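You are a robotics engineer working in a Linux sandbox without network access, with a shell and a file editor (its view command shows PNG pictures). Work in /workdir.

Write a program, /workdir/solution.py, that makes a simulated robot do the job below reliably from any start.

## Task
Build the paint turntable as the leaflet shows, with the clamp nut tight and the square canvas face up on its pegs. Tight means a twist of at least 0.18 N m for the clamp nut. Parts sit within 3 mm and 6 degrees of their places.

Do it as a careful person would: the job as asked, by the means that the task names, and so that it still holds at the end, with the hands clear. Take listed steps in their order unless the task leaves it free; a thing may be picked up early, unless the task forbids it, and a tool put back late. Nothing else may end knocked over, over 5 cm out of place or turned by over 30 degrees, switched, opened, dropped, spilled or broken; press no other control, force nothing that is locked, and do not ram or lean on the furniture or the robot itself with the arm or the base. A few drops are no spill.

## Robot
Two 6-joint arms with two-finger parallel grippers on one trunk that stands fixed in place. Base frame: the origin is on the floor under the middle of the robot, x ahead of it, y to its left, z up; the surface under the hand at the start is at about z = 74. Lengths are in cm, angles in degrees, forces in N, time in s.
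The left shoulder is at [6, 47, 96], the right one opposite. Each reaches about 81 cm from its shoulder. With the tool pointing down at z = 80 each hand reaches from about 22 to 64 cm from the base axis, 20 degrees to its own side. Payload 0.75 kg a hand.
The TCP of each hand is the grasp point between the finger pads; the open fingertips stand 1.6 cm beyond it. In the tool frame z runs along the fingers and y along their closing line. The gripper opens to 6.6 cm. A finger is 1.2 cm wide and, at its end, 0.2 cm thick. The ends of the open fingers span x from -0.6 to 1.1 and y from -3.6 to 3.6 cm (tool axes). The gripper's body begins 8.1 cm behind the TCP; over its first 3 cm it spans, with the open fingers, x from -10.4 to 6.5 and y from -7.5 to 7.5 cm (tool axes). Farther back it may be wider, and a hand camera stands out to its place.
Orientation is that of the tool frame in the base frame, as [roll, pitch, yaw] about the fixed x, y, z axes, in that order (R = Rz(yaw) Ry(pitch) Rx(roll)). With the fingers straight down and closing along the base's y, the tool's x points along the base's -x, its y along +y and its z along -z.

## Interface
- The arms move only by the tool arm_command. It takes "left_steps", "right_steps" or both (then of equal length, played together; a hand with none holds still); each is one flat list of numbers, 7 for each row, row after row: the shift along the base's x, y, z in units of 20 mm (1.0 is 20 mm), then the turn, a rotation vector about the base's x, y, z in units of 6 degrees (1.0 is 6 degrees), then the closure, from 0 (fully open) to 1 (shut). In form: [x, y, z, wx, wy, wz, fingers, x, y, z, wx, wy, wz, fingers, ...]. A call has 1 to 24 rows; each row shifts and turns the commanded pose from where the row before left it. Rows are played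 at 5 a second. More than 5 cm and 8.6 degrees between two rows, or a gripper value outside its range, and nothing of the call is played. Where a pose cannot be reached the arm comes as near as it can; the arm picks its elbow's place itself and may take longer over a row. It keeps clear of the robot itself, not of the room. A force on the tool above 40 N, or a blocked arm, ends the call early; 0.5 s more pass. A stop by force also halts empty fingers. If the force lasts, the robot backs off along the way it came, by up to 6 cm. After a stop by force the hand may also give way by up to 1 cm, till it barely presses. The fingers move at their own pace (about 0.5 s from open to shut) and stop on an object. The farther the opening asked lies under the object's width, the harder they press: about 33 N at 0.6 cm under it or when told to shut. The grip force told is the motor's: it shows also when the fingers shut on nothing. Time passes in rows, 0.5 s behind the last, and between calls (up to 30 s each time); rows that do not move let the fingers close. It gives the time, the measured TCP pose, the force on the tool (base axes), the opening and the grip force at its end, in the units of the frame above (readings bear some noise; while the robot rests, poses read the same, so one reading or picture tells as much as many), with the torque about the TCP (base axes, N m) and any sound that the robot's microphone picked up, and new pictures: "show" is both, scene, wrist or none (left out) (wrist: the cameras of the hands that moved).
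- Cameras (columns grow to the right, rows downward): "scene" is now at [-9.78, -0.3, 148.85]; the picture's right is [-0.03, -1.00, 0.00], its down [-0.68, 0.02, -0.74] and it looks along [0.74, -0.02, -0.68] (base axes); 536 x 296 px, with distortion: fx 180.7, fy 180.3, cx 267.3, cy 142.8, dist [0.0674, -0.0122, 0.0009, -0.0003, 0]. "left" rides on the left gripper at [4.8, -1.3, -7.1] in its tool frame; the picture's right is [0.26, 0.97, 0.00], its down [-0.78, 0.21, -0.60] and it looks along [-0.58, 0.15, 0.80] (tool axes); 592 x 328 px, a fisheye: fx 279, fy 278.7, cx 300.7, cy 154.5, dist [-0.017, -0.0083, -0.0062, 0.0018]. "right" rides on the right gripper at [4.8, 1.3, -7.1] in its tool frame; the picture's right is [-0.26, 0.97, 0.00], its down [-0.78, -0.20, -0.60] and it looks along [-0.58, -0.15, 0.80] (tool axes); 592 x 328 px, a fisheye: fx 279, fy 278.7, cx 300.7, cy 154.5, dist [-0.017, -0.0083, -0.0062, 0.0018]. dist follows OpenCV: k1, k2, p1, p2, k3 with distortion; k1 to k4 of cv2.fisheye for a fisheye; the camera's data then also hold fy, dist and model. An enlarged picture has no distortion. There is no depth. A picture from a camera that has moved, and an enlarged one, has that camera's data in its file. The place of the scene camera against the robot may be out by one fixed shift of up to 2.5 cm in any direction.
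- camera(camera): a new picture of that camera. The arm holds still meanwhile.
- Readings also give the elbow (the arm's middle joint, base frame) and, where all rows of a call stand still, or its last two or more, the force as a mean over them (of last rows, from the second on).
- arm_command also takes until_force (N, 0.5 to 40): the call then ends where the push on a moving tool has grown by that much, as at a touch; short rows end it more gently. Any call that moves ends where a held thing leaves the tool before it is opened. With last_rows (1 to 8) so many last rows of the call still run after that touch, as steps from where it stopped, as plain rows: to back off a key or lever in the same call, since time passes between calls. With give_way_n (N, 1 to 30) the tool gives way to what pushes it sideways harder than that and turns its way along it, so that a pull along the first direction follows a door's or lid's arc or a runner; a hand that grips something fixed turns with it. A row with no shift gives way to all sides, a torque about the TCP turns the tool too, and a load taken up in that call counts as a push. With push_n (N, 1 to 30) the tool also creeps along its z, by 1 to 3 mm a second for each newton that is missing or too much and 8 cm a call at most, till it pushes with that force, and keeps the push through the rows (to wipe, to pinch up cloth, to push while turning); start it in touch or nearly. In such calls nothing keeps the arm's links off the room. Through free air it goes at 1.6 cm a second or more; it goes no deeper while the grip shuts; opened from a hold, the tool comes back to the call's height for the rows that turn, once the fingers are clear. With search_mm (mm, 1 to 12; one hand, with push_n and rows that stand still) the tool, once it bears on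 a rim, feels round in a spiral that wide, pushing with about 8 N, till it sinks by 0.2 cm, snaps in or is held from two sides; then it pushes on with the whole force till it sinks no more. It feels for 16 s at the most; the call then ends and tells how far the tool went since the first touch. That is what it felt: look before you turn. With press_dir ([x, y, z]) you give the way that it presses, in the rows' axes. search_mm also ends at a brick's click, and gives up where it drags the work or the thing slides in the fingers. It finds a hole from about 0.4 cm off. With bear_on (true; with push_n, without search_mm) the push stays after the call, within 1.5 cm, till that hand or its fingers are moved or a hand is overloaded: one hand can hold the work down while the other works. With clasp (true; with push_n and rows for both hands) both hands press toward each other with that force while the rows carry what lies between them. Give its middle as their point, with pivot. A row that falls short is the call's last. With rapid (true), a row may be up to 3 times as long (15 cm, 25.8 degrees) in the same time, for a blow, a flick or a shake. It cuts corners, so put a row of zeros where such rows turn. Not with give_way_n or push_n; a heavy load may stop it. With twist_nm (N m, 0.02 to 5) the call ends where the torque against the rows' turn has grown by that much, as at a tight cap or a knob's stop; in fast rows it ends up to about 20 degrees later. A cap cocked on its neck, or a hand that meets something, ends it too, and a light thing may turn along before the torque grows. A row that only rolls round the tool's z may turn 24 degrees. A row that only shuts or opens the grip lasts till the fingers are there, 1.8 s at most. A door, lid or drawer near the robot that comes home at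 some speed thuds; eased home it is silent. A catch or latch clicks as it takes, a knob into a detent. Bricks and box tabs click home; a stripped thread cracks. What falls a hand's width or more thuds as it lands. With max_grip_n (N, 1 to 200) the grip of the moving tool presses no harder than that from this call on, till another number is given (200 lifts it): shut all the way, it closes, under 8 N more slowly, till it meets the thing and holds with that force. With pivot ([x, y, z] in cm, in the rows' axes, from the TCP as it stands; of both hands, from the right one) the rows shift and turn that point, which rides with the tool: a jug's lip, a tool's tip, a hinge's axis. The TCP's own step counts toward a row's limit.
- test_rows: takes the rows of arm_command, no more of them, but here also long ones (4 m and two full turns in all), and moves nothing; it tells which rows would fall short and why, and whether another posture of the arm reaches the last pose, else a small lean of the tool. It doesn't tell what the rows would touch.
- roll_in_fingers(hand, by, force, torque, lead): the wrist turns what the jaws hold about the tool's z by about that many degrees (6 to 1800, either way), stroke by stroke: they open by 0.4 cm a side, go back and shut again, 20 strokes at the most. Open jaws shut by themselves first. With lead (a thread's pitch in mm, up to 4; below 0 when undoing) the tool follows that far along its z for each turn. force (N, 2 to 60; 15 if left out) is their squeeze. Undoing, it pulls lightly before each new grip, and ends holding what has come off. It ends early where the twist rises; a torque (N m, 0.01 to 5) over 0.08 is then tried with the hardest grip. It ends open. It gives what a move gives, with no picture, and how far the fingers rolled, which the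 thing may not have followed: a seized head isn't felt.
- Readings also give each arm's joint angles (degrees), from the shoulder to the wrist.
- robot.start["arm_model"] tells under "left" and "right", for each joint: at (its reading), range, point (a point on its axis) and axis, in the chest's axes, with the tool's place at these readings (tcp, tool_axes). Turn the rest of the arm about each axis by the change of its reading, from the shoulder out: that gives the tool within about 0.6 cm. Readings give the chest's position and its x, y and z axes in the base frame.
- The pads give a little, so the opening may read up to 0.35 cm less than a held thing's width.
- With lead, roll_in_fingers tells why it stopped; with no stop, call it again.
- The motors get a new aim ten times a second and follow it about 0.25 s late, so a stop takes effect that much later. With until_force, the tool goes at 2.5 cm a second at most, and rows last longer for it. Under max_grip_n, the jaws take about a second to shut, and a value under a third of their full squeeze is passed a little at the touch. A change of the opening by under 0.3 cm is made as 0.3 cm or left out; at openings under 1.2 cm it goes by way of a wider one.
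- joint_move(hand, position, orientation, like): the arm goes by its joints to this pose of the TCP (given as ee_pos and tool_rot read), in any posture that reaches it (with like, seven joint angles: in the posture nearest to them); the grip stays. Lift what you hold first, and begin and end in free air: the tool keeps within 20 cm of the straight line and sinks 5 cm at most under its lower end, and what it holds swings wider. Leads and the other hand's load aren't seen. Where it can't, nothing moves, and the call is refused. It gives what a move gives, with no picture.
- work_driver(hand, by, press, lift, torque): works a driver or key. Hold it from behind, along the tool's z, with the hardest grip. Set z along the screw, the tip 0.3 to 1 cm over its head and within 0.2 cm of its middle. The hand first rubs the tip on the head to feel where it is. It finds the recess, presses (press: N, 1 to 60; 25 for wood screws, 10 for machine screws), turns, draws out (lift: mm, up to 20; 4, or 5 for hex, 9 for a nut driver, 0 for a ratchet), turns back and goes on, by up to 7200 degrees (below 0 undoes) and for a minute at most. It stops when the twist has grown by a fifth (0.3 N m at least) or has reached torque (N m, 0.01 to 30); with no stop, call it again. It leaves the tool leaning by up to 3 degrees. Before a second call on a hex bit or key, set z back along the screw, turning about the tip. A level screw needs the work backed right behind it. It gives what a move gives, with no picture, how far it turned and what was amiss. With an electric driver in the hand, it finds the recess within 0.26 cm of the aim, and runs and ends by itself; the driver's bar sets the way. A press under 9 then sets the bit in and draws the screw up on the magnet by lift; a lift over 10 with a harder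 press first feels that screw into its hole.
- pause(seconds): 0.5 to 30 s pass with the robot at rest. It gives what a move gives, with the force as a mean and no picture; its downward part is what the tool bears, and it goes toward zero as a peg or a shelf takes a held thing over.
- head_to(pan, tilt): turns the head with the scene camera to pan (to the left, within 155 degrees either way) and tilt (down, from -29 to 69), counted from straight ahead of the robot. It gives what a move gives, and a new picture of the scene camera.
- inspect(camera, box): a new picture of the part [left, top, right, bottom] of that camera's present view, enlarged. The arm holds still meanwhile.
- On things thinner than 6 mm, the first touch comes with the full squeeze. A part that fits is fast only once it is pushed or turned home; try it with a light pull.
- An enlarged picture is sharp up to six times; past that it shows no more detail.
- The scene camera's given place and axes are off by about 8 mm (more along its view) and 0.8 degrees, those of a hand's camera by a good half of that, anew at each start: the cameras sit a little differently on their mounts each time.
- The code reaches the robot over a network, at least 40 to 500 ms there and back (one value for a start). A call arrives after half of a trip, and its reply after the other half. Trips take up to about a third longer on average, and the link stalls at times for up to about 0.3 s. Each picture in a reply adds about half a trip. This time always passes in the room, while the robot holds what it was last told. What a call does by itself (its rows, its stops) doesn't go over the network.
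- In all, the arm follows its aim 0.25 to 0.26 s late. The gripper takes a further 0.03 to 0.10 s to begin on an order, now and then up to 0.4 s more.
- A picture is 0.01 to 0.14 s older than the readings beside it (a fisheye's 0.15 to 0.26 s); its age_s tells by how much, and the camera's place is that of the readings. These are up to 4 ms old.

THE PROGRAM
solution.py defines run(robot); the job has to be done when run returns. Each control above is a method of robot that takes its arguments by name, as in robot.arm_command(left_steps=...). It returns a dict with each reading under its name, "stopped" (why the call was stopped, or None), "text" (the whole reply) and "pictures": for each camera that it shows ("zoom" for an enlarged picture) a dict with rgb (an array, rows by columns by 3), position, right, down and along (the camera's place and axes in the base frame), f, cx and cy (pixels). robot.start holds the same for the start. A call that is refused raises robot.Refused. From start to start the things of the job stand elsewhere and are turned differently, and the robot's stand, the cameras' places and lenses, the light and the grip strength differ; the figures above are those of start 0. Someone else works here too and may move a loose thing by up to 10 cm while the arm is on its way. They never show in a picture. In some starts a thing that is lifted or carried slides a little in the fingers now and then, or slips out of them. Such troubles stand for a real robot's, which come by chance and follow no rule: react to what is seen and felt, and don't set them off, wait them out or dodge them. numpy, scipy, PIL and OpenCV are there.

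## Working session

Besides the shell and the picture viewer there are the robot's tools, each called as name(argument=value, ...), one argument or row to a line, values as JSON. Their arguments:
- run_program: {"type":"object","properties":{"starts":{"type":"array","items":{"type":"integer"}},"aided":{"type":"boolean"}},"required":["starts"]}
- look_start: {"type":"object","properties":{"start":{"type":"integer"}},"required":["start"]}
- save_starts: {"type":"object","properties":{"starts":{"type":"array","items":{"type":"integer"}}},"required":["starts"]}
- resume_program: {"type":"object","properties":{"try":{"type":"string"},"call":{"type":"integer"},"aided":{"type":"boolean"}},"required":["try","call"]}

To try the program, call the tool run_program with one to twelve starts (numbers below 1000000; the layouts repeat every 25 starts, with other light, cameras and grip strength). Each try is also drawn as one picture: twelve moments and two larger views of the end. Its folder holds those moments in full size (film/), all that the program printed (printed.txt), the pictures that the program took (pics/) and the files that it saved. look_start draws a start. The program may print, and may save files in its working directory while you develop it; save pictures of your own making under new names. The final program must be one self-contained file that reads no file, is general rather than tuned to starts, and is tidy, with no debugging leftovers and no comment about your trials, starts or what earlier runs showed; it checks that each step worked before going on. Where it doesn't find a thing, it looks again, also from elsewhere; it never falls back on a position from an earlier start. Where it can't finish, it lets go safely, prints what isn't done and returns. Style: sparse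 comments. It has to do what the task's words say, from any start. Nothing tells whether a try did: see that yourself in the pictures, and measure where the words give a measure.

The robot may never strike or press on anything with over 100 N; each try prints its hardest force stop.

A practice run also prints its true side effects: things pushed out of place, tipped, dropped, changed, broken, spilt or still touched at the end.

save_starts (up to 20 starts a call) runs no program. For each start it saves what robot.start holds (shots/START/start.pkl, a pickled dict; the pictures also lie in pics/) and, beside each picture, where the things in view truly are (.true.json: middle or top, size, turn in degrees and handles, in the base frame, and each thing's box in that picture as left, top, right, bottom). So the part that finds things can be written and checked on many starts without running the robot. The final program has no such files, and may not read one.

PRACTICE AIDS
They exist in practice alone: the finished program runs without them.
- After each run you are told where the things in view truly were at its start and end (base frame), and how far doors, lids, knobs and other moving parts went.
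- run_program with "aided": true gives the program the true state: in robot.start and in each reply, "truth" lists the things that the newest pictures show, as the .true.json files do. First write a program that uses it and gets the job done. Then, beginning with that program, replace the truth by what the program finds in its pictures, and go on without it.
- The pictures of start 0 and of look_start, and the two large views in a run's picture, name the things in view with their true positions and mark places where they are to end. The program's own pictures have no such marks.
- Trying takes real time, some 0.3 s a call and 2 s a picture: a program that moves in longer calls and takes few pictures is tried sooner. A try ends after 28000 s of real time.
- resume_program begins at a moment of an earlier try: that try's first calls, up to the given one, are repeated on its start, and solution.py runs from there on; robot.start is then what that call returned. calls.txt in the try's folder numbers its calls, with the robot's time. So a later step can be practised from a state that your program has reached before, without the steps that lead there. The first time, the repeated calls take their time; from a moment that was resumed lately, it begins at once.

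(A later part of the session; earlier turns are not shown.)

View /workdir/tmp/m.png

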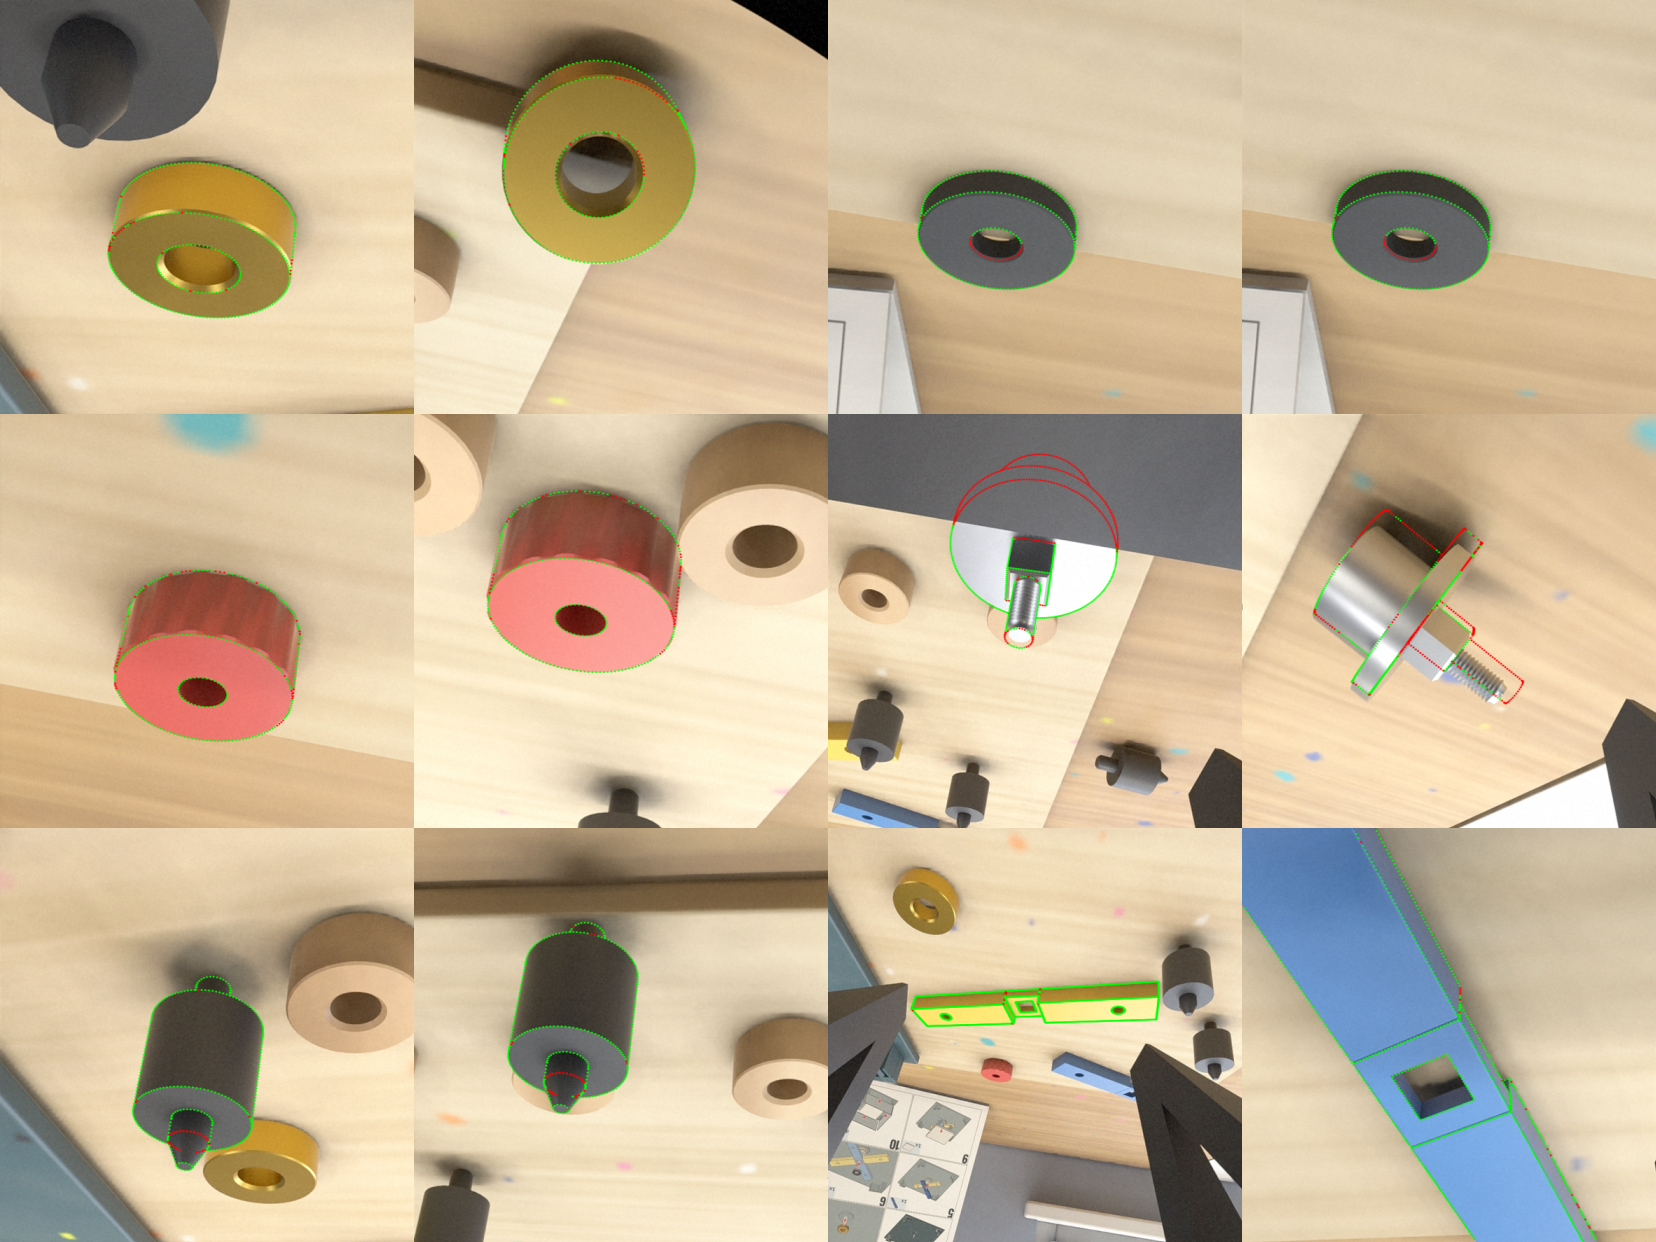

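```bash
cd /workdir; ls; cat src/a_geom.py src/b_solid.py
```

```text
__pycache__
dev.py
kin.py
pics
runs
shots
solution.py
src
start0
tmp
tools
xl.py
"""Builds the paint turntable. Lengths are in cm, angles in radians unless named otherwise."""
import itertools

import cv2
import numpy as np
from scipy.spatial import ConvexHull
from scipy.spatial.transform import Rotation

DEG = np.pi / 180
EX, EY, EZ = np.eye(3)
TABLE, BOARD = 74.0, 74.9


class Trouble(Exception):
    """A step did not work."""


# ---------------------------------------------------------------- rigid motions

def unit(v):
    v = np.asarray(v, float)
    return v / np.maximum(np.linalg.norm(v, axis=-1, keepdims=True), 1e-12)


def turn(vector):
    return cv2.Rodrigues(np.asarray(vector, float))[0]


def rotvec(R):
    return Rotation.from_matrix(R).as_rotvec()


def pose(p=(0, 0, 0), R=None):
    T = np.eye(4)
    T[:3, 3] = p
    if R is not None:
        T[:3, :3] = R
    return T


def inv(T):
    return pose(-T[:3, :3].T @ T[:3, 3], T[:3, :3].T)


def apply(T, points):
    return np.asarray(points, float) @ T[:3, :3].T + T[:3, 3]


def spin(angle):
    return pose(R=turn(EZ * angle))


def shifted(T, d):
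    return pose(T[:3, 3] + d, T[:3, :3])


def nudged(T, x):
    return pose(T[:3, 3] + x[:3], turn(x[3:]) @ T[:3, :3])


def offset(T, origin):
    """The shift and turn that lead from origin to T."""
    return np.r_[T[:3, 3] - origin[:3, 3], rotvec(T[:3, :3] @ origin[:3, :3].T)]


def swing(a, b):
    """The shortest turn that lays direction a on direction b."""
    axis = np.cross(a, b)
    if np.linalg.norm(axis) < 1e-9:
        axis = np.cross(a, EX if abs(a[0]) < 0.9 else EY)
    return turn(unit(axis) * angle_between(a, b))


def angle_between(a, b):
    return np.arccos(np.clip(unit(a) @ unit(b), -1, 1))


def heading(v):
    return np.arctan2(v[1], v[0])


def flat(angle):
    return np.array([np.cos(angle), np.sin(angle), 0.0])


def wrap(angle, period=2 * np.pi):
    return (angle + period / 2) % period - period / 2


def tool_axes(yaw, lean):
    """Fingers down, then leaning by `lean` toward the heading `yaw`; the closing line stays level."""
    return turn(EZ * yaw) @ turn(EY * (np.pi - lean))


# ---------------------------------------------------------------- solids and their outlines

def segment(a, b, step):
    a, b = np.asarray(a, float), np.asarray(b, float)
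    n = max(2, int(np.linalg.norm(b - a) / step))
    return np.c_[a + np.outer((np.arange(n) + 0.5) / n, b - a), np.tile(unit(b - a), (n, 1))]


def circle(centre, radius, step):
    n = max(12, int(2 * np.pi * radius / step))
    c, s = np.cos(np.arange(n) * 2 * np.pi / n), np.sin(np.arange(n) * 2 * np.pi / n)
    return np.c_[centre + radius * np.c_[c, s, 0 * c], -s, c, 0 * c]


def loop(corners, step):
    return np.vstack([segment(a, b, step) for a, b in zip(corners, np.roll(corners, 1, 0))])


def moved(T, edges):
    return np.c_[apply(T, edges[:, :3]), edges[:, 3:] @ T[:3, :3].T]


def slab(start, way, lo, hi):
    way = np.where(np.abs(way) < 1e-9, 1e-9, way)
    a, b = (lo - start) / way, (hi - start) / way
    return np.minimum(a, b), np.maximum(a, b)


class Block:
    def __init__(self, a, b):
        self.lo, self.hi = np.minimum(a, b).astype(float), np.maximum(a, b).astype(float)

    def edges(self, eye, step):
        corners = np.array(list(itertools.product(*zip(self.lo, self.hi))))
        return np.vstack([segment(corners[i], corners[i | k], step)
                          for i in range(8) for k in (1, 2, 4) if not i & k])

    def hides(self, points, eye):
        near, far = slab(points, eye - points, self.lo + 0.01, self.hi - 0.01)
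        return np.maximum(near.max(1), 0) < np.minimum(far.min(1), 1)

    def distance(self, points):
        d = np.maximum(self.lo - points, points - self.hi)
        return np.linalg.norm(np.maximum(d, 0), axis=1) + np.minimum(d.max(1), 0)


class Round:
    """An upright cylinder or cone."""

    def __init__(self, z0, z1, radius, top_radius=None):
        self.z, self.r = (z0, z1), (radius, top_radius or radius)

    def edges(self, eye, step):
        out = [circle(EZ * z, r, step) for z, r in zip(self.z, self.r)]
        here = np.interp(0, *zip(*sorted(zip(self.z, self.r)))) if self.r[0] == self.r[1] else (
            self.r[0] + (self.r[1] - self.r[0]) * (eye[2] - self.z[0]) / (self.z[1] - self.z[0]))
        if abs(here) < np.hypot(*eye[:2]):
            for side in (-1, 1):
                out_way = flat(heading(eye) + side * np.arccos(here / np.hypot(*eye[:2])))
                out.append(segment(*[out_way * r + EZ * z for z, r in zip(self.z, self.r)], step))
        return np.vstack(out)

    def hides(self, points, eye):
        way = eye - points
        a = np.maximum((way[:, :2] ** 2).sum(1), 1e-9)
        b = (way[:, :2] * points[:, :2]).sum(1)
        disc = b * b - a * ((points[:, :2] ** 2).sum(1) - (min(self.r) - 0.01) ** 2)
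        root = np.sqrt(np.maximum(disc, 0))
        near, far = slab(points[:, 2], way[:, 2], self.z[0] + 0.01, self.z[1] - 0.01)
        return np.maximum(np.maximum(near, (-b - root) / a), 0) < np.minimum(np.minimum(far, (root - b) / a), 1)

    def distance(self, points):
        d = np.c_[np.hypot(points[:, 0], points[:, 1]) - max(self.r),
                  np.maximum(self.z[0] - points[:, 2], points[:, 2] - self.z[1])]
        return np.linalg.norm(np.maximum(d, 0), axis=1) + np.minimum(d.max(1), 0)


class Hull:
    """A convex body, of which only the silhouette counts as outline."""

    def __init__(self, corners):
        self.corners = np.asarray(corners, float)
        self.hull = ConvexHull(self.corners)

    def edges(self, eye, step):
        facing = self.hull.equations @ np.r_[eye, 1] > 0
        return np.vstack([segment(*self.corners[np.delete(self.hull.simplices[i], k)], step)
                          for i in np.flatnonzero(facing) for k in range(3)
                          if not facing[self.hull.neighbors[i, k]]])

    def hides(self, points, eye):
        planes = self.hull.equations
        out, rate = points @ planes[:, :3].T + planes[:, 3] + 0.01, (eye - points) @ planes[:, :3].T
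        at = -out / np.where(np.abs(rate) < 1e-9, 1e-9, rate)
        return np.where(rate < 0, at, 0).max(1).clip(0) < np.where(rate >= 0, at, 1).min(1).clip(None, 1)


class Solid:
    """Blocks and rounds that make one body, with further lines drawn on its faces."""

    def __init__(self, pieces, marks=(), step=0.15):
        self.pieces, self.marks, self.step = pieces, list(marks), step

    def edges(self, eye):
        found = np.vstack([p.edges(eye, self.step) for p in self.pieces] + self.marks)
        return found[~self.hides(found[:, :3], eye)]

    def hides(self, points, eye):
        return np.any([p.hides(points, eye) for p in self.pieces] + [np.zeros(len(points), bool)], axis=0)

    def distance(self, points):
        return np.min([p.distance(points) for p in self.pieces], axis=0)


class Group:
    """Solids at given poses that are seen as one body."""

    def __init__(self, members):
        self.members = members

    def edges(self, eye):
        out = []
        for i, (solid, T) in enumerate(self.members):
            found = moved(T, solid.edges(apply(inv(T), eye)))
            out.append(found[~Group(self.members[:i] + self.members[i + 1:]).hides(found[:, :3], eye)])
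        return np.vstack(out)

    def hides(self, points, eye):
        hidden = np.zeros(len(points), bool)
        for solid, T in self.members:
            back = inv(T)
            hidden |= solid.hides(apply(back, points), apply(back, eye))
        return hidden

    def distance(self, points):
        return np.min([solid.distance(apply(inv(T), points)) for solid, T in self.members], axis=0)
```

```bash
cd /workdir; cat src/d_vision.py; cat dev.py; cat xl.py; cat kin.py; cat solution.py; ls runs tmp
```

```text
# ---------------------------------------------------------------- pictures and outline fitting

class View:
    """A picture; T is the camera's pose as far as it is known, `blind` marks pixels not to be used."""

    def __init__(self, picture):
        self.rgb = np.asarray(picture["rgb"])
        tone = np.float32(255) * (self.rgb.astype(np.float32) / 255) ** np.float32(0.7)
        self.tone = cv2.GaussianBlur(tone, (0, 0), 0.8)
        axes = np.array([picture["right"], picture["down"], picture["along"]], float).T
        self.T = pose(picture["position"], turn(rotvec(axes)))
        self.f = np.array([picture["f"], picture.get("fy", picture["f"])], float)
        self.centre = np.array([picture["cx"], picture["cy"]], float)
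        self.model, self.dist = picture.get("model"), picture.get("dist")
        self.height, self.width = self.rgb.shape[:2]
        self.maps, self.body = {}, None
        self.blind = np.zeros((self.height, self.width), np.uint8)
        if self.model == "fisheye":
            v, u = np.mgrid[:self.height, :self.width]
            self.blind[np.hypot(u - self.width / 2, v - self.height / 2) > 0.48 * self.width] = 1

    def project(self, P):
        """Pixels of points given in the camera's axes."""
        if self.model == "fisheye":
            r = np.maximum(np.hypot(P[..., 0], P[..., 1]), 1e-9)
            t = np.minimum(np.arctan2(r, P[..., 2]), 1.35)
            k, s = self.dist, t * t
            xy = P[..., :2] * (t * (1 + s * (k[0] + s * (k[1] + s * (k[2] + s * k[3])))) / r)[..., None]
        else:
            xy = P[..., :2] / np.maximum(P[..., 2:], 1e-3)
            if self.model:
                s = np.minimum((xy ** 2).sum(-1, keepdims=True), 3.5)
                xy = xy * (1 + s * (self.dist[0] + s * self.dist[1]))
        return self.centre + self.f * xy

    def pixels(self, points):
        return self.project(apply(inv(self.T), points))

    def usable(self, uv, margin=2):
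        inside = ((uv >= margin) & (uv <= [self.width - 1 - margin, self.height - 1 - margin])).all(-1)
        at = np.where(inside[..., None], np.rint(uv), 0).astype(int)
        return inside & (self.blind[at[..., 1], at[..., 0]] == 0)

    def sample(self, image, uv):
        uv = uv.astype(np.float32)
        return cv2.remap(image, uv[..., 0], uv[..., 1], cv2.INTER_LINEAR, borderMode=cv2.BORDER_REPLICATE)


class Trace:
    """A body's outline laid over a picture, with the picture's edges found across it."""

    def __init__(self, view, body, T, reach, screen=None):
        eye = view.T[:3, 3]
        edges = body.edges(apply(inv(T), eye))
        world = moved(T, edges)
        self.all = len(edges)
        uv = view.pixels(world[:, :3])
        keep = view.usable(uv) & ((world[:, :3] - eye) @ view.T[:3, 2] > 1)
        if screen is not None:
            keep &= ~screen.hides(world[:, :3], eye)
        self.view, self.local, world, self.uv = view, edges[keep, :3], world[keep], uv[keep]
        along = unit(view.pixels(world[:, :3] + 0.01 * world[:, 3:]) - self.uv)
        self.normal = along[:, ::-1] * [1, -1]
        self.shift, self.strength = np.zeros((2, len(along), 4))
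        if len(along):
            self.find_edges(along, reach)

    def find_edges(self, along, reach):
        ticks = np.arange(-reach - 2, reach + 3)
        line = self.uv[:, None] + self.normal[:, None] * ticks[:, None]
        colour = sum(self.view.sample(self.view.tone, line + k * along[:, None]) for k in (-1.5, 0, 1.5)) / 3
        slope = np.linalg.norm(colour[:, 2:] - colour[:, :-2], axis=2) / 2
        a, b, c = slope[:, :-2], slope[:, 1:-1], slope[:, 2:]
        peak = np.where((b > a) & (b >= c) & self.view.usable(line[:, 2:-2], 0), b, 0)
        where = ticks[2:-2] + 0.5 * (a - c) / np.minimum(a - 2 * b + c, -1e-6)
        best = np.argsort(-peak, axis=1)[:, :4]
        self.shift = np.take_along_axis(where, best, 1)
        peak = np.maximum(np.take_along_axis(peak, best, 1) - 1.0, 0)
        self.strength = peak ** 2 / (peak ** 2 + 9.0)

    def across(self, T):
        return ((self.view.pixels(apply(T, self.local)) - self.uv) * self.normal).sum(1)

    def misses(self, T, spread):
        """For each point the distance to its likeliest edge, and how well that edge matches."""
        gap = self.shift - self.across(T)[:, None]
        match = self.strength * np.exp(-0.5 * (gap / spread) ** 2)
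        best = match.argmax(1)[:, None]
        return np.take_along_axis(gap, best, 1)[:, 0], np.take_along_axis(match, best, 1)[:, 0]

    def slopes(self, T):
        now = self.across(T)
        return np.array([self.across(nudged(T, x)) - now for x in np.eye(6) * 1e-4]).T * 1e4


class Fit:
    """The pose T at which a body's outline best matches the pictures, held near `prior` by `sigma`."""

    def __init__(self, views, body, start, sigma, reaches=(10, 4), prior=None, screen=None):
        self.T, self.score, self.count, self.seen = start, 0.0, 0, 0.0
        prior = start if prior is None else prior
        sigma = np.asarray(sigma, float)
        held = np.diag(1 / sigma ** 2) if sigma.ndim == 1 else np.linalg.inv(sigma)
        self.cov = np.linalg.inv(held)
        for reach in reaches:
            traces = [Trace(view, view.body or body, self.T, reach, screen) for view in views]
            whole = sum(t.all for t in traces)
            traces = [t for t in traces if len(t.uv)]
            if sum(len(t.uv) for t in traces) < 12:
                self.score, self.count = 0.0, 0
                return
            J = np.vstack([t.slopes(self.T) for t in traces])
            for spread in np.maximum(reach * np.array([0.6, 0.5, 0.4, 0.3, 0.25, 0.2]), 0.8):
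                miss, match = np.hstack([t.misses(self.T, spread) for t in traces])
                weight = match / (2 * spread) ** 2
                normal = J.T @ (J * weight[:, None]) + held
                self.T = nudged(self.T, np.linalg.solve(normal, J.T @ (weight * miss) - held @ offset(self.T, prior)))
        self.cov = np.linalg.inv(normal)
        match = np.hstack([t.misses(self.T, 1.0)[1] for t in traces])
        self.score, self.count, self.seen = match.mean(), len(match), len(match) / whole


def edge_maps(view, slack):
    """For eight directions, how clearly an edge runs across that direction near each pixel."""
    if slack not in view.maps:
        gx, gy = (cv2.Sobel(view.tone, cv2.CV_32F, a, 1 - a, ksize=3) / 8 for a in (1, 0))
        xx, xy, yy = (cv2.blur((a * b).sum(2), (3, 3)) for a, b in ((gx, gx), (gx, gy), (gy, gy)))
        disc = cv2.getStructuringElement(cv2.MORPH_ELLIPSE, (2 * slack + 1,) * 2)
        maps = []
        for k in range(8):
            c, s = np.float32(np.cos(k * np.pi / 4)), np.float32(np.sin(k * np.pi / 4))
            aligned = np.maximum((xx - yy) * c + 2 * xy * s - 0.6 * (xx + yy), 0) * 2.5
            clear = aligned / (aligned + 25)
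            maps.append(0.7 * cv2.dilate(clear, disc) + 0.3 * cv2.blur(clear, (slack + 1 | 1,) * 2))
        view.maps[slack] = np.where(view.blind, 0.25, np.array(maps))
    return view.maps[slack]


def search(view, body, poses, shifts, slack, keep=3, screen=None):
    """The best few of `poses` moved by any of `shifts`, by how much of the outline falls on edges."""
    maps, eye, found = edge_maps(view, slack), view.T[:3, 3], []
    for T in poses:
        world = moved(T, body.edges(apply(inv(T), eye)))
        if screen is not None:
            world = world[~screen.hides(world[:, :3], eye)]
        world = world[::len(world) // 150 + 1]
        if not len(world):
            continue
        along = view.pixels(world[:, :3] + 0.01 * world[:, 3:]) - view.pixels(world[:, :3])
        bins = np.rint(np.arctan2(-along[:, 0], along[:, 1]) / (np.pi / 8)).astype(int) % 8
        uv = np.rint(view.pixels(world[None, :, :3] + shifts[:, None])).astype(int)
        at = np.clip(uv, 0, [view.width - 1, view.height - 1])
        score = np.where((at == uv).all(2), maps[bins, at[..., 1], at[..., 0]], 0.2).mean(1)
        for _ in range(keep):
            best = score.argmax()
            found.append((score[best], shifted(T, shifts[best])))
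            score[np.abs(uv[:, ::8] - uv[best, ::8]).mean((1, 2)) < slack] = 0
    return [T for _, T in sorted(found, key=lambda item: -item[0])[:keep]]


def lattice(step, *halves):
    return np.array(list(itertools.product(*[step * np.arange(-int(h / step), int(h / step) + 1) for h in halves])))


import glob, pickle, sys, json, os
_ns=globals()
for _f in sorted(glob.glob('/workdir/src/*.py')): exec(compile(open(_f).read(),_f,'exec'),_ns)
from tools.mont import mont
np.set_printoptions(precision=2,suppress=True,linewidth=200)
def draw(view,body,T,scale=1,screen=None,im=None,col=(0,255,0),gamma=0.7):
    if im is None:
        im=(255*(view.rgb[...,::-1]/255.)**gamma).astype(np.uint8); im=cv2.resize(np.ascontiguousarray(im),None,fx=scale,fy=scale,interpolation=cv2.INTER_CUBIC)
    if body is None: return im
    t=Trace(view,body,T,3,screen)
    if len(t.uv):
        m=t.misses(T,1.0)[1]
        for u,k in zip(t.uv,m):
            cv2.circle(im,tuple(int(v) for v in ((u+0.5)*scale-0.5)*16),12,col if k>0.3 else (0,0,255),-1,cv2.LINE_AA,4)
    return im
def loadpic(path):
    p=json.load(open(path[:-4]+'.json')); p['rgb']=np.ascontiguousarray(cv2.imread(path)[...,::-1]); return p
def readpose(r,h): return pose(r[h+'_ee_pos'],Rotation.from_euler('xyz',r[h+'_tool_rot'],degrees=True).as_matrix())
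def tune(make,x0,obs,sig,rounds=4,reaches=(6,3),sx=0.3,prior=None):
    """joint fit of model parameters x and the poses; obs=[[views],T]; make(x)->body"""
    x=np.array(x0,float); x0=x.copy(); sig=np.asarray(sig,float)
    for it in range(rounds):
        A=np.diag(np.ones(len(x))/np.asarray(sx)**2); g=-A@(x-x0); sc=[]
        for o in obs:
            ex=o[2:] 
            for v in o[0]:
                if hasattr(v,'ex'): v.body=make(x,*v.ex)
            F=Fit(o[0],make(x,*getattr(o[0][0],'ex',ex)),o[1],sig,reaches,prior=prior); o[1]=F.T; sc.append(F.score)
            Js=[];Ms=[];Ws=[]
            for v in o[0]:
                ex=getattr(v,'ex',ex)
                t=Trace(v,make(x,*ex),F.T,reaches[0])
                if not len(t.uv): continue
                miss,match=t.misses(F.T,max(0.9,reaches[0]*0.5*0.6**it)); J=t.slopes(F.T); eye=apply(inv(F.T),v.T[:3,3])
                from scipy.spatial import cKDTree
                e0=make(x,*ex).edges(eye); K=[]
                for k in range(len(x)):
                    xx=x.copy(); xx[k]+=1e-4; e1=make(xx,*ex).edges(eye)
                    i0=cKDTree(e0[:,:3]).query(t.local)[1]
                    dd,i1=cKDTree(e1*[1,1,1,.01,.01,.01]).query(e0[i0]*[1,1,1,.01,.01,.01])
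                    d=((v.pixels(apply(F.T,e1[i1,:3]))-t.uv)*t.normal).sum(1)*1e4
                    K.append(np.where(dd<2e-3,d,0))
                Js.append(np.c_[J,np.array(K).T]); Ms.append(miss); Ws.append(match)
            if not Js: continue
            J=np.vstack(Js); m=np.hstack(Ms); w=np.hstack(Ws)
            H=J.T@(J*w[:,None]); b=J.T@(w*m); H[:6,:6]+=np.diag(1/sig**2); b[:6]-=0 if prior is None else offset(F.T,prior)/sig**2
            S=H[6:,:6]@np.linalg.inv(H[:6,:6]); A+=H[6:,6:]-S@H[:6,6:]; g+=b[6:]-S@b[:6]
        x=x+np.linalg.solve(A,g)
    print('x',np.round(x,3).tolist(),'\nsd',np.round(np.sqrt(np.diag(np.linalg.inv(A))),3).tolist(),'\nscore',np.mean(sc))
    return x
import numpy as np, time, pickle, json
from scipy.spatial.transform import Rotation as Rot
D=Rot.from_euler('xyz',[180,0,180],degrees=True)
SH={'left':np.array([6,47,96.]),'right':np.array([6,-47,96.])}
def ori(yaw=0,lean=0):
    return Rot.from_euler('z',yaw,degrees=True)*Rot.from_euler('y',-lean,degrees=True)*D
class X:
    def __init__(s,robot):
        s.robot=robot; s.r=robot.start; s.g={h:(0 if s.r[h+'_finger_gap']>6 else 1) for h in SH}; s.n=0
    def P(s,h): return np.array(s.r[h+'_ee_pos'])
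    def R(s,h): return Rot.from_euler('xyz',s.r[h+'_tool_rot'],degrees=True)
    def say(s,h,tag=''):
        r=s.r
        print(tag,h,r[h+'_ee_pos'],r[h+'_tool_rot'],'F',r[h+'_contact_force'],'T',r[h+'_wrist_torque'],'gap',r[h+'_finger_gap'],r[h+'_gripper_force'],'t',r['clock'],r['stopped'])
    def rel(s,h,d=(0,0,0),w=(0,0,0),g=None,step=3,n=None,quiet=False,**kw):
        if g is not None: s.g[h]=g
        d=np.array(d,float); w=np.array(w,float)
        n=n or int(max(1,np.ceil(np.linalg.norm(d)/step),np.ceil(np.linalg.norm(w)/8)))
        row=[float(x) for x in list(d/n/2)+list(w/n/6)+[s.g[h]]]
        while n>0:
            k=min(n,24); n-=k
            s.r=s.robot.arm_command(**{h+'_steps':row*k},**kw)
            if s.r['stopped']: break
        if not quiet: s.say(h)
        return s.r
    def move(s,h,p,R=None,g=None,fix=0,**kw):
        for i in range(fix+1):
            w=np.zeros(3) if R is None else (R*s.R(h).inv()).as_rotvec(degrees=True)
            s.rel(h,np.array(p)-s.P(h),w,g,quiet=i<fix,**kw)
        return s.r
    def snap(s,cam,box=None,name=None):
        r=s.robot.inspect(camera=cam,box=box) if box else s.robot.camera(camera=cam)
        p=r['pictures']['zoom' if box else cam]
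        if name: pickle.dump((p,{k:v for k,v in s.r.items() if k!='pictures'},r.get('truth')),open(name+'.pkl','wb'))
        return p
    def truth(s,name=None):
        r=s.robot.camera(camera='scene')
        for t in r['truth']:
            if name is None or name in t['name']: print('   T',t['name'],t['centre'],t['yaw'],t['tilt'])
        return r['truth']
def fish_px(p,P):
    d=np.array(P,float)-p['position']; v=np.array([d@p['right'],d@p['down'],d@p['along']])
    r=np.hypot(v[0],v[1]); th=np.arctan2(r,v[2]); k=p['dist']
    td=th*(1+k[0]*th**2+k[1]*th**4+k[2]*th**6+k[3]*th**8)
    return np.array([p['cx']+p['f']*td*v[0]/r,p['cy']+p['fy']*td*v[1]/r])
def box_at(u,s):
    u=np.clip(u,[s/2,s/2],[592-s/2,328-s/2])
    return [int(u[0]-s/2),int(u[1]-s/2),int(u[0]+s/2),int(u[1]+s/2)]
import numpy as np
from scipy.spatial.transform import Rotation as Rot
SH={'left':np.array([6,47,96.]),'right':np.array([6,-47,96.])}
UP=np.array([5.955,0,30.0]); FORE=30.0; TOOL=19.98
def Rz(a): c,s=np.cos(a),np.sin(a); return np.array([[c,-s,0],[s,c,0],[0,0,1.]])
def Ry(a): c,s=np.cos(a),np.sin(a); return np.array([[c,0,s],[0,1.,0],[-s,0,c]])
def fk(h,q,full=False):
    R1=Rz(q[0]); R2=R1@Ry(q[1]); e=SH[h]+R2@UP; R3=R2@Ry(q[2]); w=e+R3[:,2]*FORE
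    R4=R3@Rz(q[3]); R5=R4@Ry(q[4]); R=R5@Rz(q[5]); p=w+R[:,2]*TOOL
    if full: return p,R,np.array([SH[h],SH[h],e,w,w,w]),np.array([[0,0,1.],R1[:,1],R1[:,1],R3[:,2],R4[:,1],R5[:,2]])
    return p,R
def ik(h,p,R):
    w=p-R[:,2]*TOOL-SH[h]; a1=np.arctan2(w[1],w[0]); d=np.linalg.norm(w); u=np.linalg.norm(UP); b=np.arctan2(UP[0],UP[2])
    el=np.arccos(np.clip((d*d-u*u-FORE**2)/(2*u*FORE),-1,1))
    a2=np.arctan2(np.hypot(w[0],w[1]),w[2])-np.arctan2(FORE*np.sin(el),u+FORE*np.cos(el))-b
    a3=el+b
    M=(Rz(a1)@Ry(a2+a3)).T@R
    return np.array([a1,a2,a3,np.arctan2(M[1,2],M[0,2]),np.arccos(np.clip(M[2,2],-1,1)),np.arctan2(M[2,1],-M[2,0])])
def qread(r,h):
    q=np.radians(np.delete(r[h+'_joint angles'],2)); s=-1 if h=='left' else 1
    return q*np.array([s,1,1,s,1,s])
import sys; sys.path.insert(0,'/workdir')
from xl import *
import kin
def run(robot):
    x=X(robot); pics=[]
    T={}
    for t in robot.start['truth']: T.setdefault(t['name'],[]).append(t)
    B=np.array((T.get('turntable base') or T['turntable board'])[0]['centre']); B[2]=0
    def look(h,tag,P,yaw,lean,dist,size,t=None):
        R=ori(yaw,lean); M=R.as_matrix(); s=-1 if h=='left' else 1
        cam=M@[4.8,s*1.3,-7.1]; way=M@[-0.45,-s*0.13,0.88]
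        p=np.array(P)-way*dist-cam
        if np.linalg.norm(p-M[:,2]*20-SH[h])>59.5: print('far',tag,yaw,lean); return
        x.rel(h,[0,0,max(0,94-x.P(h)[2])],quiet=True)
        x.move(h,[p[0],p[1],max(p[2],94)],R,step=4); x.move(h,p,R)
        f=x.snap(h); u=fish_px(f,P)
        z=x.snap(h,box_at(u,min(328,size/dist*279+50)))
        pics.append(dict(h=h,tag=tag,fish=f,pic=z,P=P,t=t,r={k:v for k,v in x.r.items() if k not in('pictures','text','truth')}))
    x.say=lambda *a:None
    x.move('left',[25,45,110],D)
    c=B+[-12.5,-12.5,77.5]
    look('right','post',c,0,0,15,7); look('right','post',c,0,-20,16,7); look('right','post',B+[-12.5,12.5,77.5],90,10,15,7); look('right','post',B+[-12.5,12.5,77.5],45,25,15,7)
    look('right','spindle',B+[0,0,77.5],45,0,15,6); look('right','spindle',B+[0,0,77.5],45,30,15,6)
    C=np.array(T['square canvas'][0]['centre'])
    look('right','canvas',C,90,20,28,22); look('right','canvas',C,60,10,28,22); look('right','canvas',C,120,10,28,22); look('right','canvas',C,90,35,25,22)
    look('right','rack',B+[-6,-30,77],0,20,33,30); look('right','rack',B+[-6,-22,77],-20,25,30,20); look('right','rack',B+[0,-25,80],0,-20,30,30)
    x.move('right',[25,-45,110],D)
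    for n,size in (('thrust bearing',4),('turntable hub',7),('turntable arm',20),('thick washer',4),('canvas peg',5),('clamp nut',4)):
        for t in T[n][:2]:
            P=np.array(t['centre']); a=np.degrees(np.arctan2(P[1]-47,P[0]-6))
            for dy,lean in ((0,0),(20,28)):
                look('left',n,P,a+dy,lean,25 if size>10 else 16,size,t)
            if size>10: look('left',n+' mid',P,a,10,16,5,t)
    look('left','rings',B+[-13.5,28,75.5],0,0,25,20)
    pickle.dump(dict(pics=pics,base=B),open('data.pkl','wb'))
runs:
002_start0
003_start0
005_start7
006_start3
007_start0
008_start0
008_start1
008_start3
008_start4
009_start3
009_start7

tmp:
dims.py
fing.py
fing2.py
fing3.py
fing4.py
fobs.pkl
fr.py
fr2.py
m.png
m2.png
```

```bash
cd /workdir; ls start0/pics; cat tmp/dims.py; cat tmp/fing4.py; python3 - <<'E'
import json
for t in json.load(open('shots/0/pics/000_scene.true.json')) if True else []:
    print(t)
E
```

```text
000_left.json
000_left.png
000_right.json
000_right.png
000_scene.json
000_scene.png
import sys; sys.path.insert(0,'/workdir')
from dev import *
PP=sum([pickle.load(open(f'runs/009_start{s}/data.pkl','rb'))['pics'] for s in (3,7)],[])
st=0.07
def ring(x): return Solid([Round(0,x[0],x[1])],[circle(EZ*x[0],x[2],st)],st)
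def hub(x): return Solid([Round(0,x[0],x[1]),Round(x[0],x[2],x[3]),Block((-x[4],-x[4],x[2]),(x[4],x[4],x[5])),Round(x[5],x[7],x[6])],[],st)
def peg(x): return Solid([Round(0,x[0],x[1]),Round(x[0],x[2],x[3]),Round(x[2],x[4],x[5]),Round(x[4],x[7],x[5],x[6])],[],st)
def arm(x,blue):
    L,W,H,n,h,a,hx,hr,Wm=x
    z=(H-h,H) if blue else (0,h)
    return Solid([Block((-L,-W,0),(-n,W,H)),Block((n,-W,0),(L,W,H)),Block((-n,-Wm,z[0]),(n,Wm,z[1]))],[loop([(a,a,z[1]),(a,-a,z[1]),(-a,-a,z[1]),(-a,a,z[1])],st),circle([hx,0,H],hr,st),circle([-hx,0,H],hr,st)],st)
def start(p,body,mid):
    t=p['t']; P=np.array(t['centre']); out=[]
    for az in (np.arange(0,360,15) if t['tilt']>2 else [0]):
        for yw in ([t['yaw']] if t['tilt']<=2 else [0,30,60]):
            R=turn(flat(az*DEG)*t['tilt']*DEG)@turn(EZ*yw*DEG) if t['tilt']<=2 else turn(EZ*az*DEG)@turn(EX*t['tilt']*DEG)@turn(EZ*yw*DEG)
            out.append(pose(P-R[:,2]*mid,R))
    return out
sig=[1.5,1.5,1.5,.12,.12,.12]; ims=[]
for name,make,x,sx,mid in (('thrust bearing',ring,[1,1.6,.75],[.1,.001,.2],.5),('thick washer',ring,[.5,1.4,.48],[.1,.001,.2],.25),('clamp nut',ring,[1.3,1.57,.42],[.001,.1,.2],.65),
    ('turntable hub',hub,[1.7,1.6,2.2,2.4,.6,3.4,.4,5.3],[.3,.3,.3,.001,.2,.3,.1,.1],2.65),('canvas peg',peg,[1.05,.4,3.2,1.15,3.7,.4,.15,4.3],[.3,.1,.3,.05,.3,.1,.1,.001],2.15),
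    ('turntable arm',arm,[8.8,1.2,1.2,1.25,.6,.65,6.4,.45,1.15],[.001,.1,.1,.2,.2,.2,.5,.2,.1],.6)):
    if len(sys.argv)>1 and sys.argv[1] not in name: continue
    obs=[]; k=0
    for p in PP:
        if not p['tag'].startswith(name): continue
        ex=[(k//3)%2==1] if make is arm else []; k+=1
        v=View(p['pic']); b=make(x,*ex)
        sl=max(3,int(v.f[0]/16*0.12))
        c=search(v,b,start(p,b,mid),lattice(0.25,3,3,0.75 if p['t']['tilt']<3 else 0),sl,8)
        F=max((Fit([v],b,T,sig,(2*sl+6,10,4)) for T in c),key=lambda f:f.score)
        if F.score>0.4: obs.append([[v],F.T]+ex)
    print(name,len(obs),k); x=tune(make,x,obs,sig,6,(10,4),sx)
    ims+=[draw(o[0][0],make(x,*o[2:]),o[1]) for o in (obs[1],obs[-1])]
mont(ims,'tmp/m.png',4,0.7)
import sys; sys.path.insert(0,'/workdir')
from dev import *
class Fg(Solid):
    def edges(s,eye):
        e=Solid.edges(s,eye); return e[(e[:,2]>-1.8)|((e[:,0]<0)&(e[:,2]>-3.9))]
def make(x,gap):
    zt,w,tt,xf,xni,xno,uno,ui,x0,u0,xfo,w2=x
    H=[]
    for s in (-1,1):
        f=lambda x,u,z:np.array([x,s*(gap/2+u+u0),z])
        H.append(Hull([f(x0-w,0,zt),f(x0+w,0,zt),f(x0-w2,tt,zt),f(x0+w2,tt,zt),f(xf,ui,-4),f(xni,ui,-4),f(xno,uno,-4),f(xfo,uno,-4)]))
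    return Fg(H,step=0.07)
obs=[];key=[]
for s in (0,1,3,4):
    D=pickle.load(open(f'runs/008_start{s}/data.pkl','rb'))
    for h in ('left','right'):
        V=[]
        for p in D['pics']:
            if p['tag']=='finger' and p['h']==h and 'dist' not in p['pic'] and p['g']<0.9:
                v=View(p['pic']); v.T=inv(readpose(p['r'],h))@v.T; v.ex=(p['r'][h+'_finger_gap'],); V.append(v)
        obs.append([V,np.eye(4)]); key.append((s,h))
x=[1.7,0.486,0.13,-2.3,1.3,1.9,2.7,0.6,0.2,0.0,-1.5,0.5]
sig=[.4,.4,.4,.008,.008,.008]
for i in range(4):
    for o in obs:
        v=o[0][0]
        for w in o[0]: w.body=make(x,*w.ex)
        c=search(v,v.body,[np.eye(4)],lattice(0.12,1,.8,1),3,6)
        F=max((Fit(o[0],None,T,sig,(8,4),prior=np.eye(4)) for T in c),key=lambda f:f.score); o[1]=F.T
    x=tune(make,x,obs,sig,4,(6,3),sx=[.05,.3,.3,.5,.5,.5,.5,.3,.05,.2,.3,.3],prior=np.eye(4))
for o,k in zip(obs,key): print(k,o[1][:3,3],rotvec(o[1][:3,:3])/DEG,[np.round(Fit([v],None,o[1],sig).T[:3,3],2).tolist() for v in o[0]])
ims=[draw(v,v.body,o[1]) for o in obs[:2] for v in o[0]]
mont(ims,'tmp/m.png',3,0.8)
time_s
things
```

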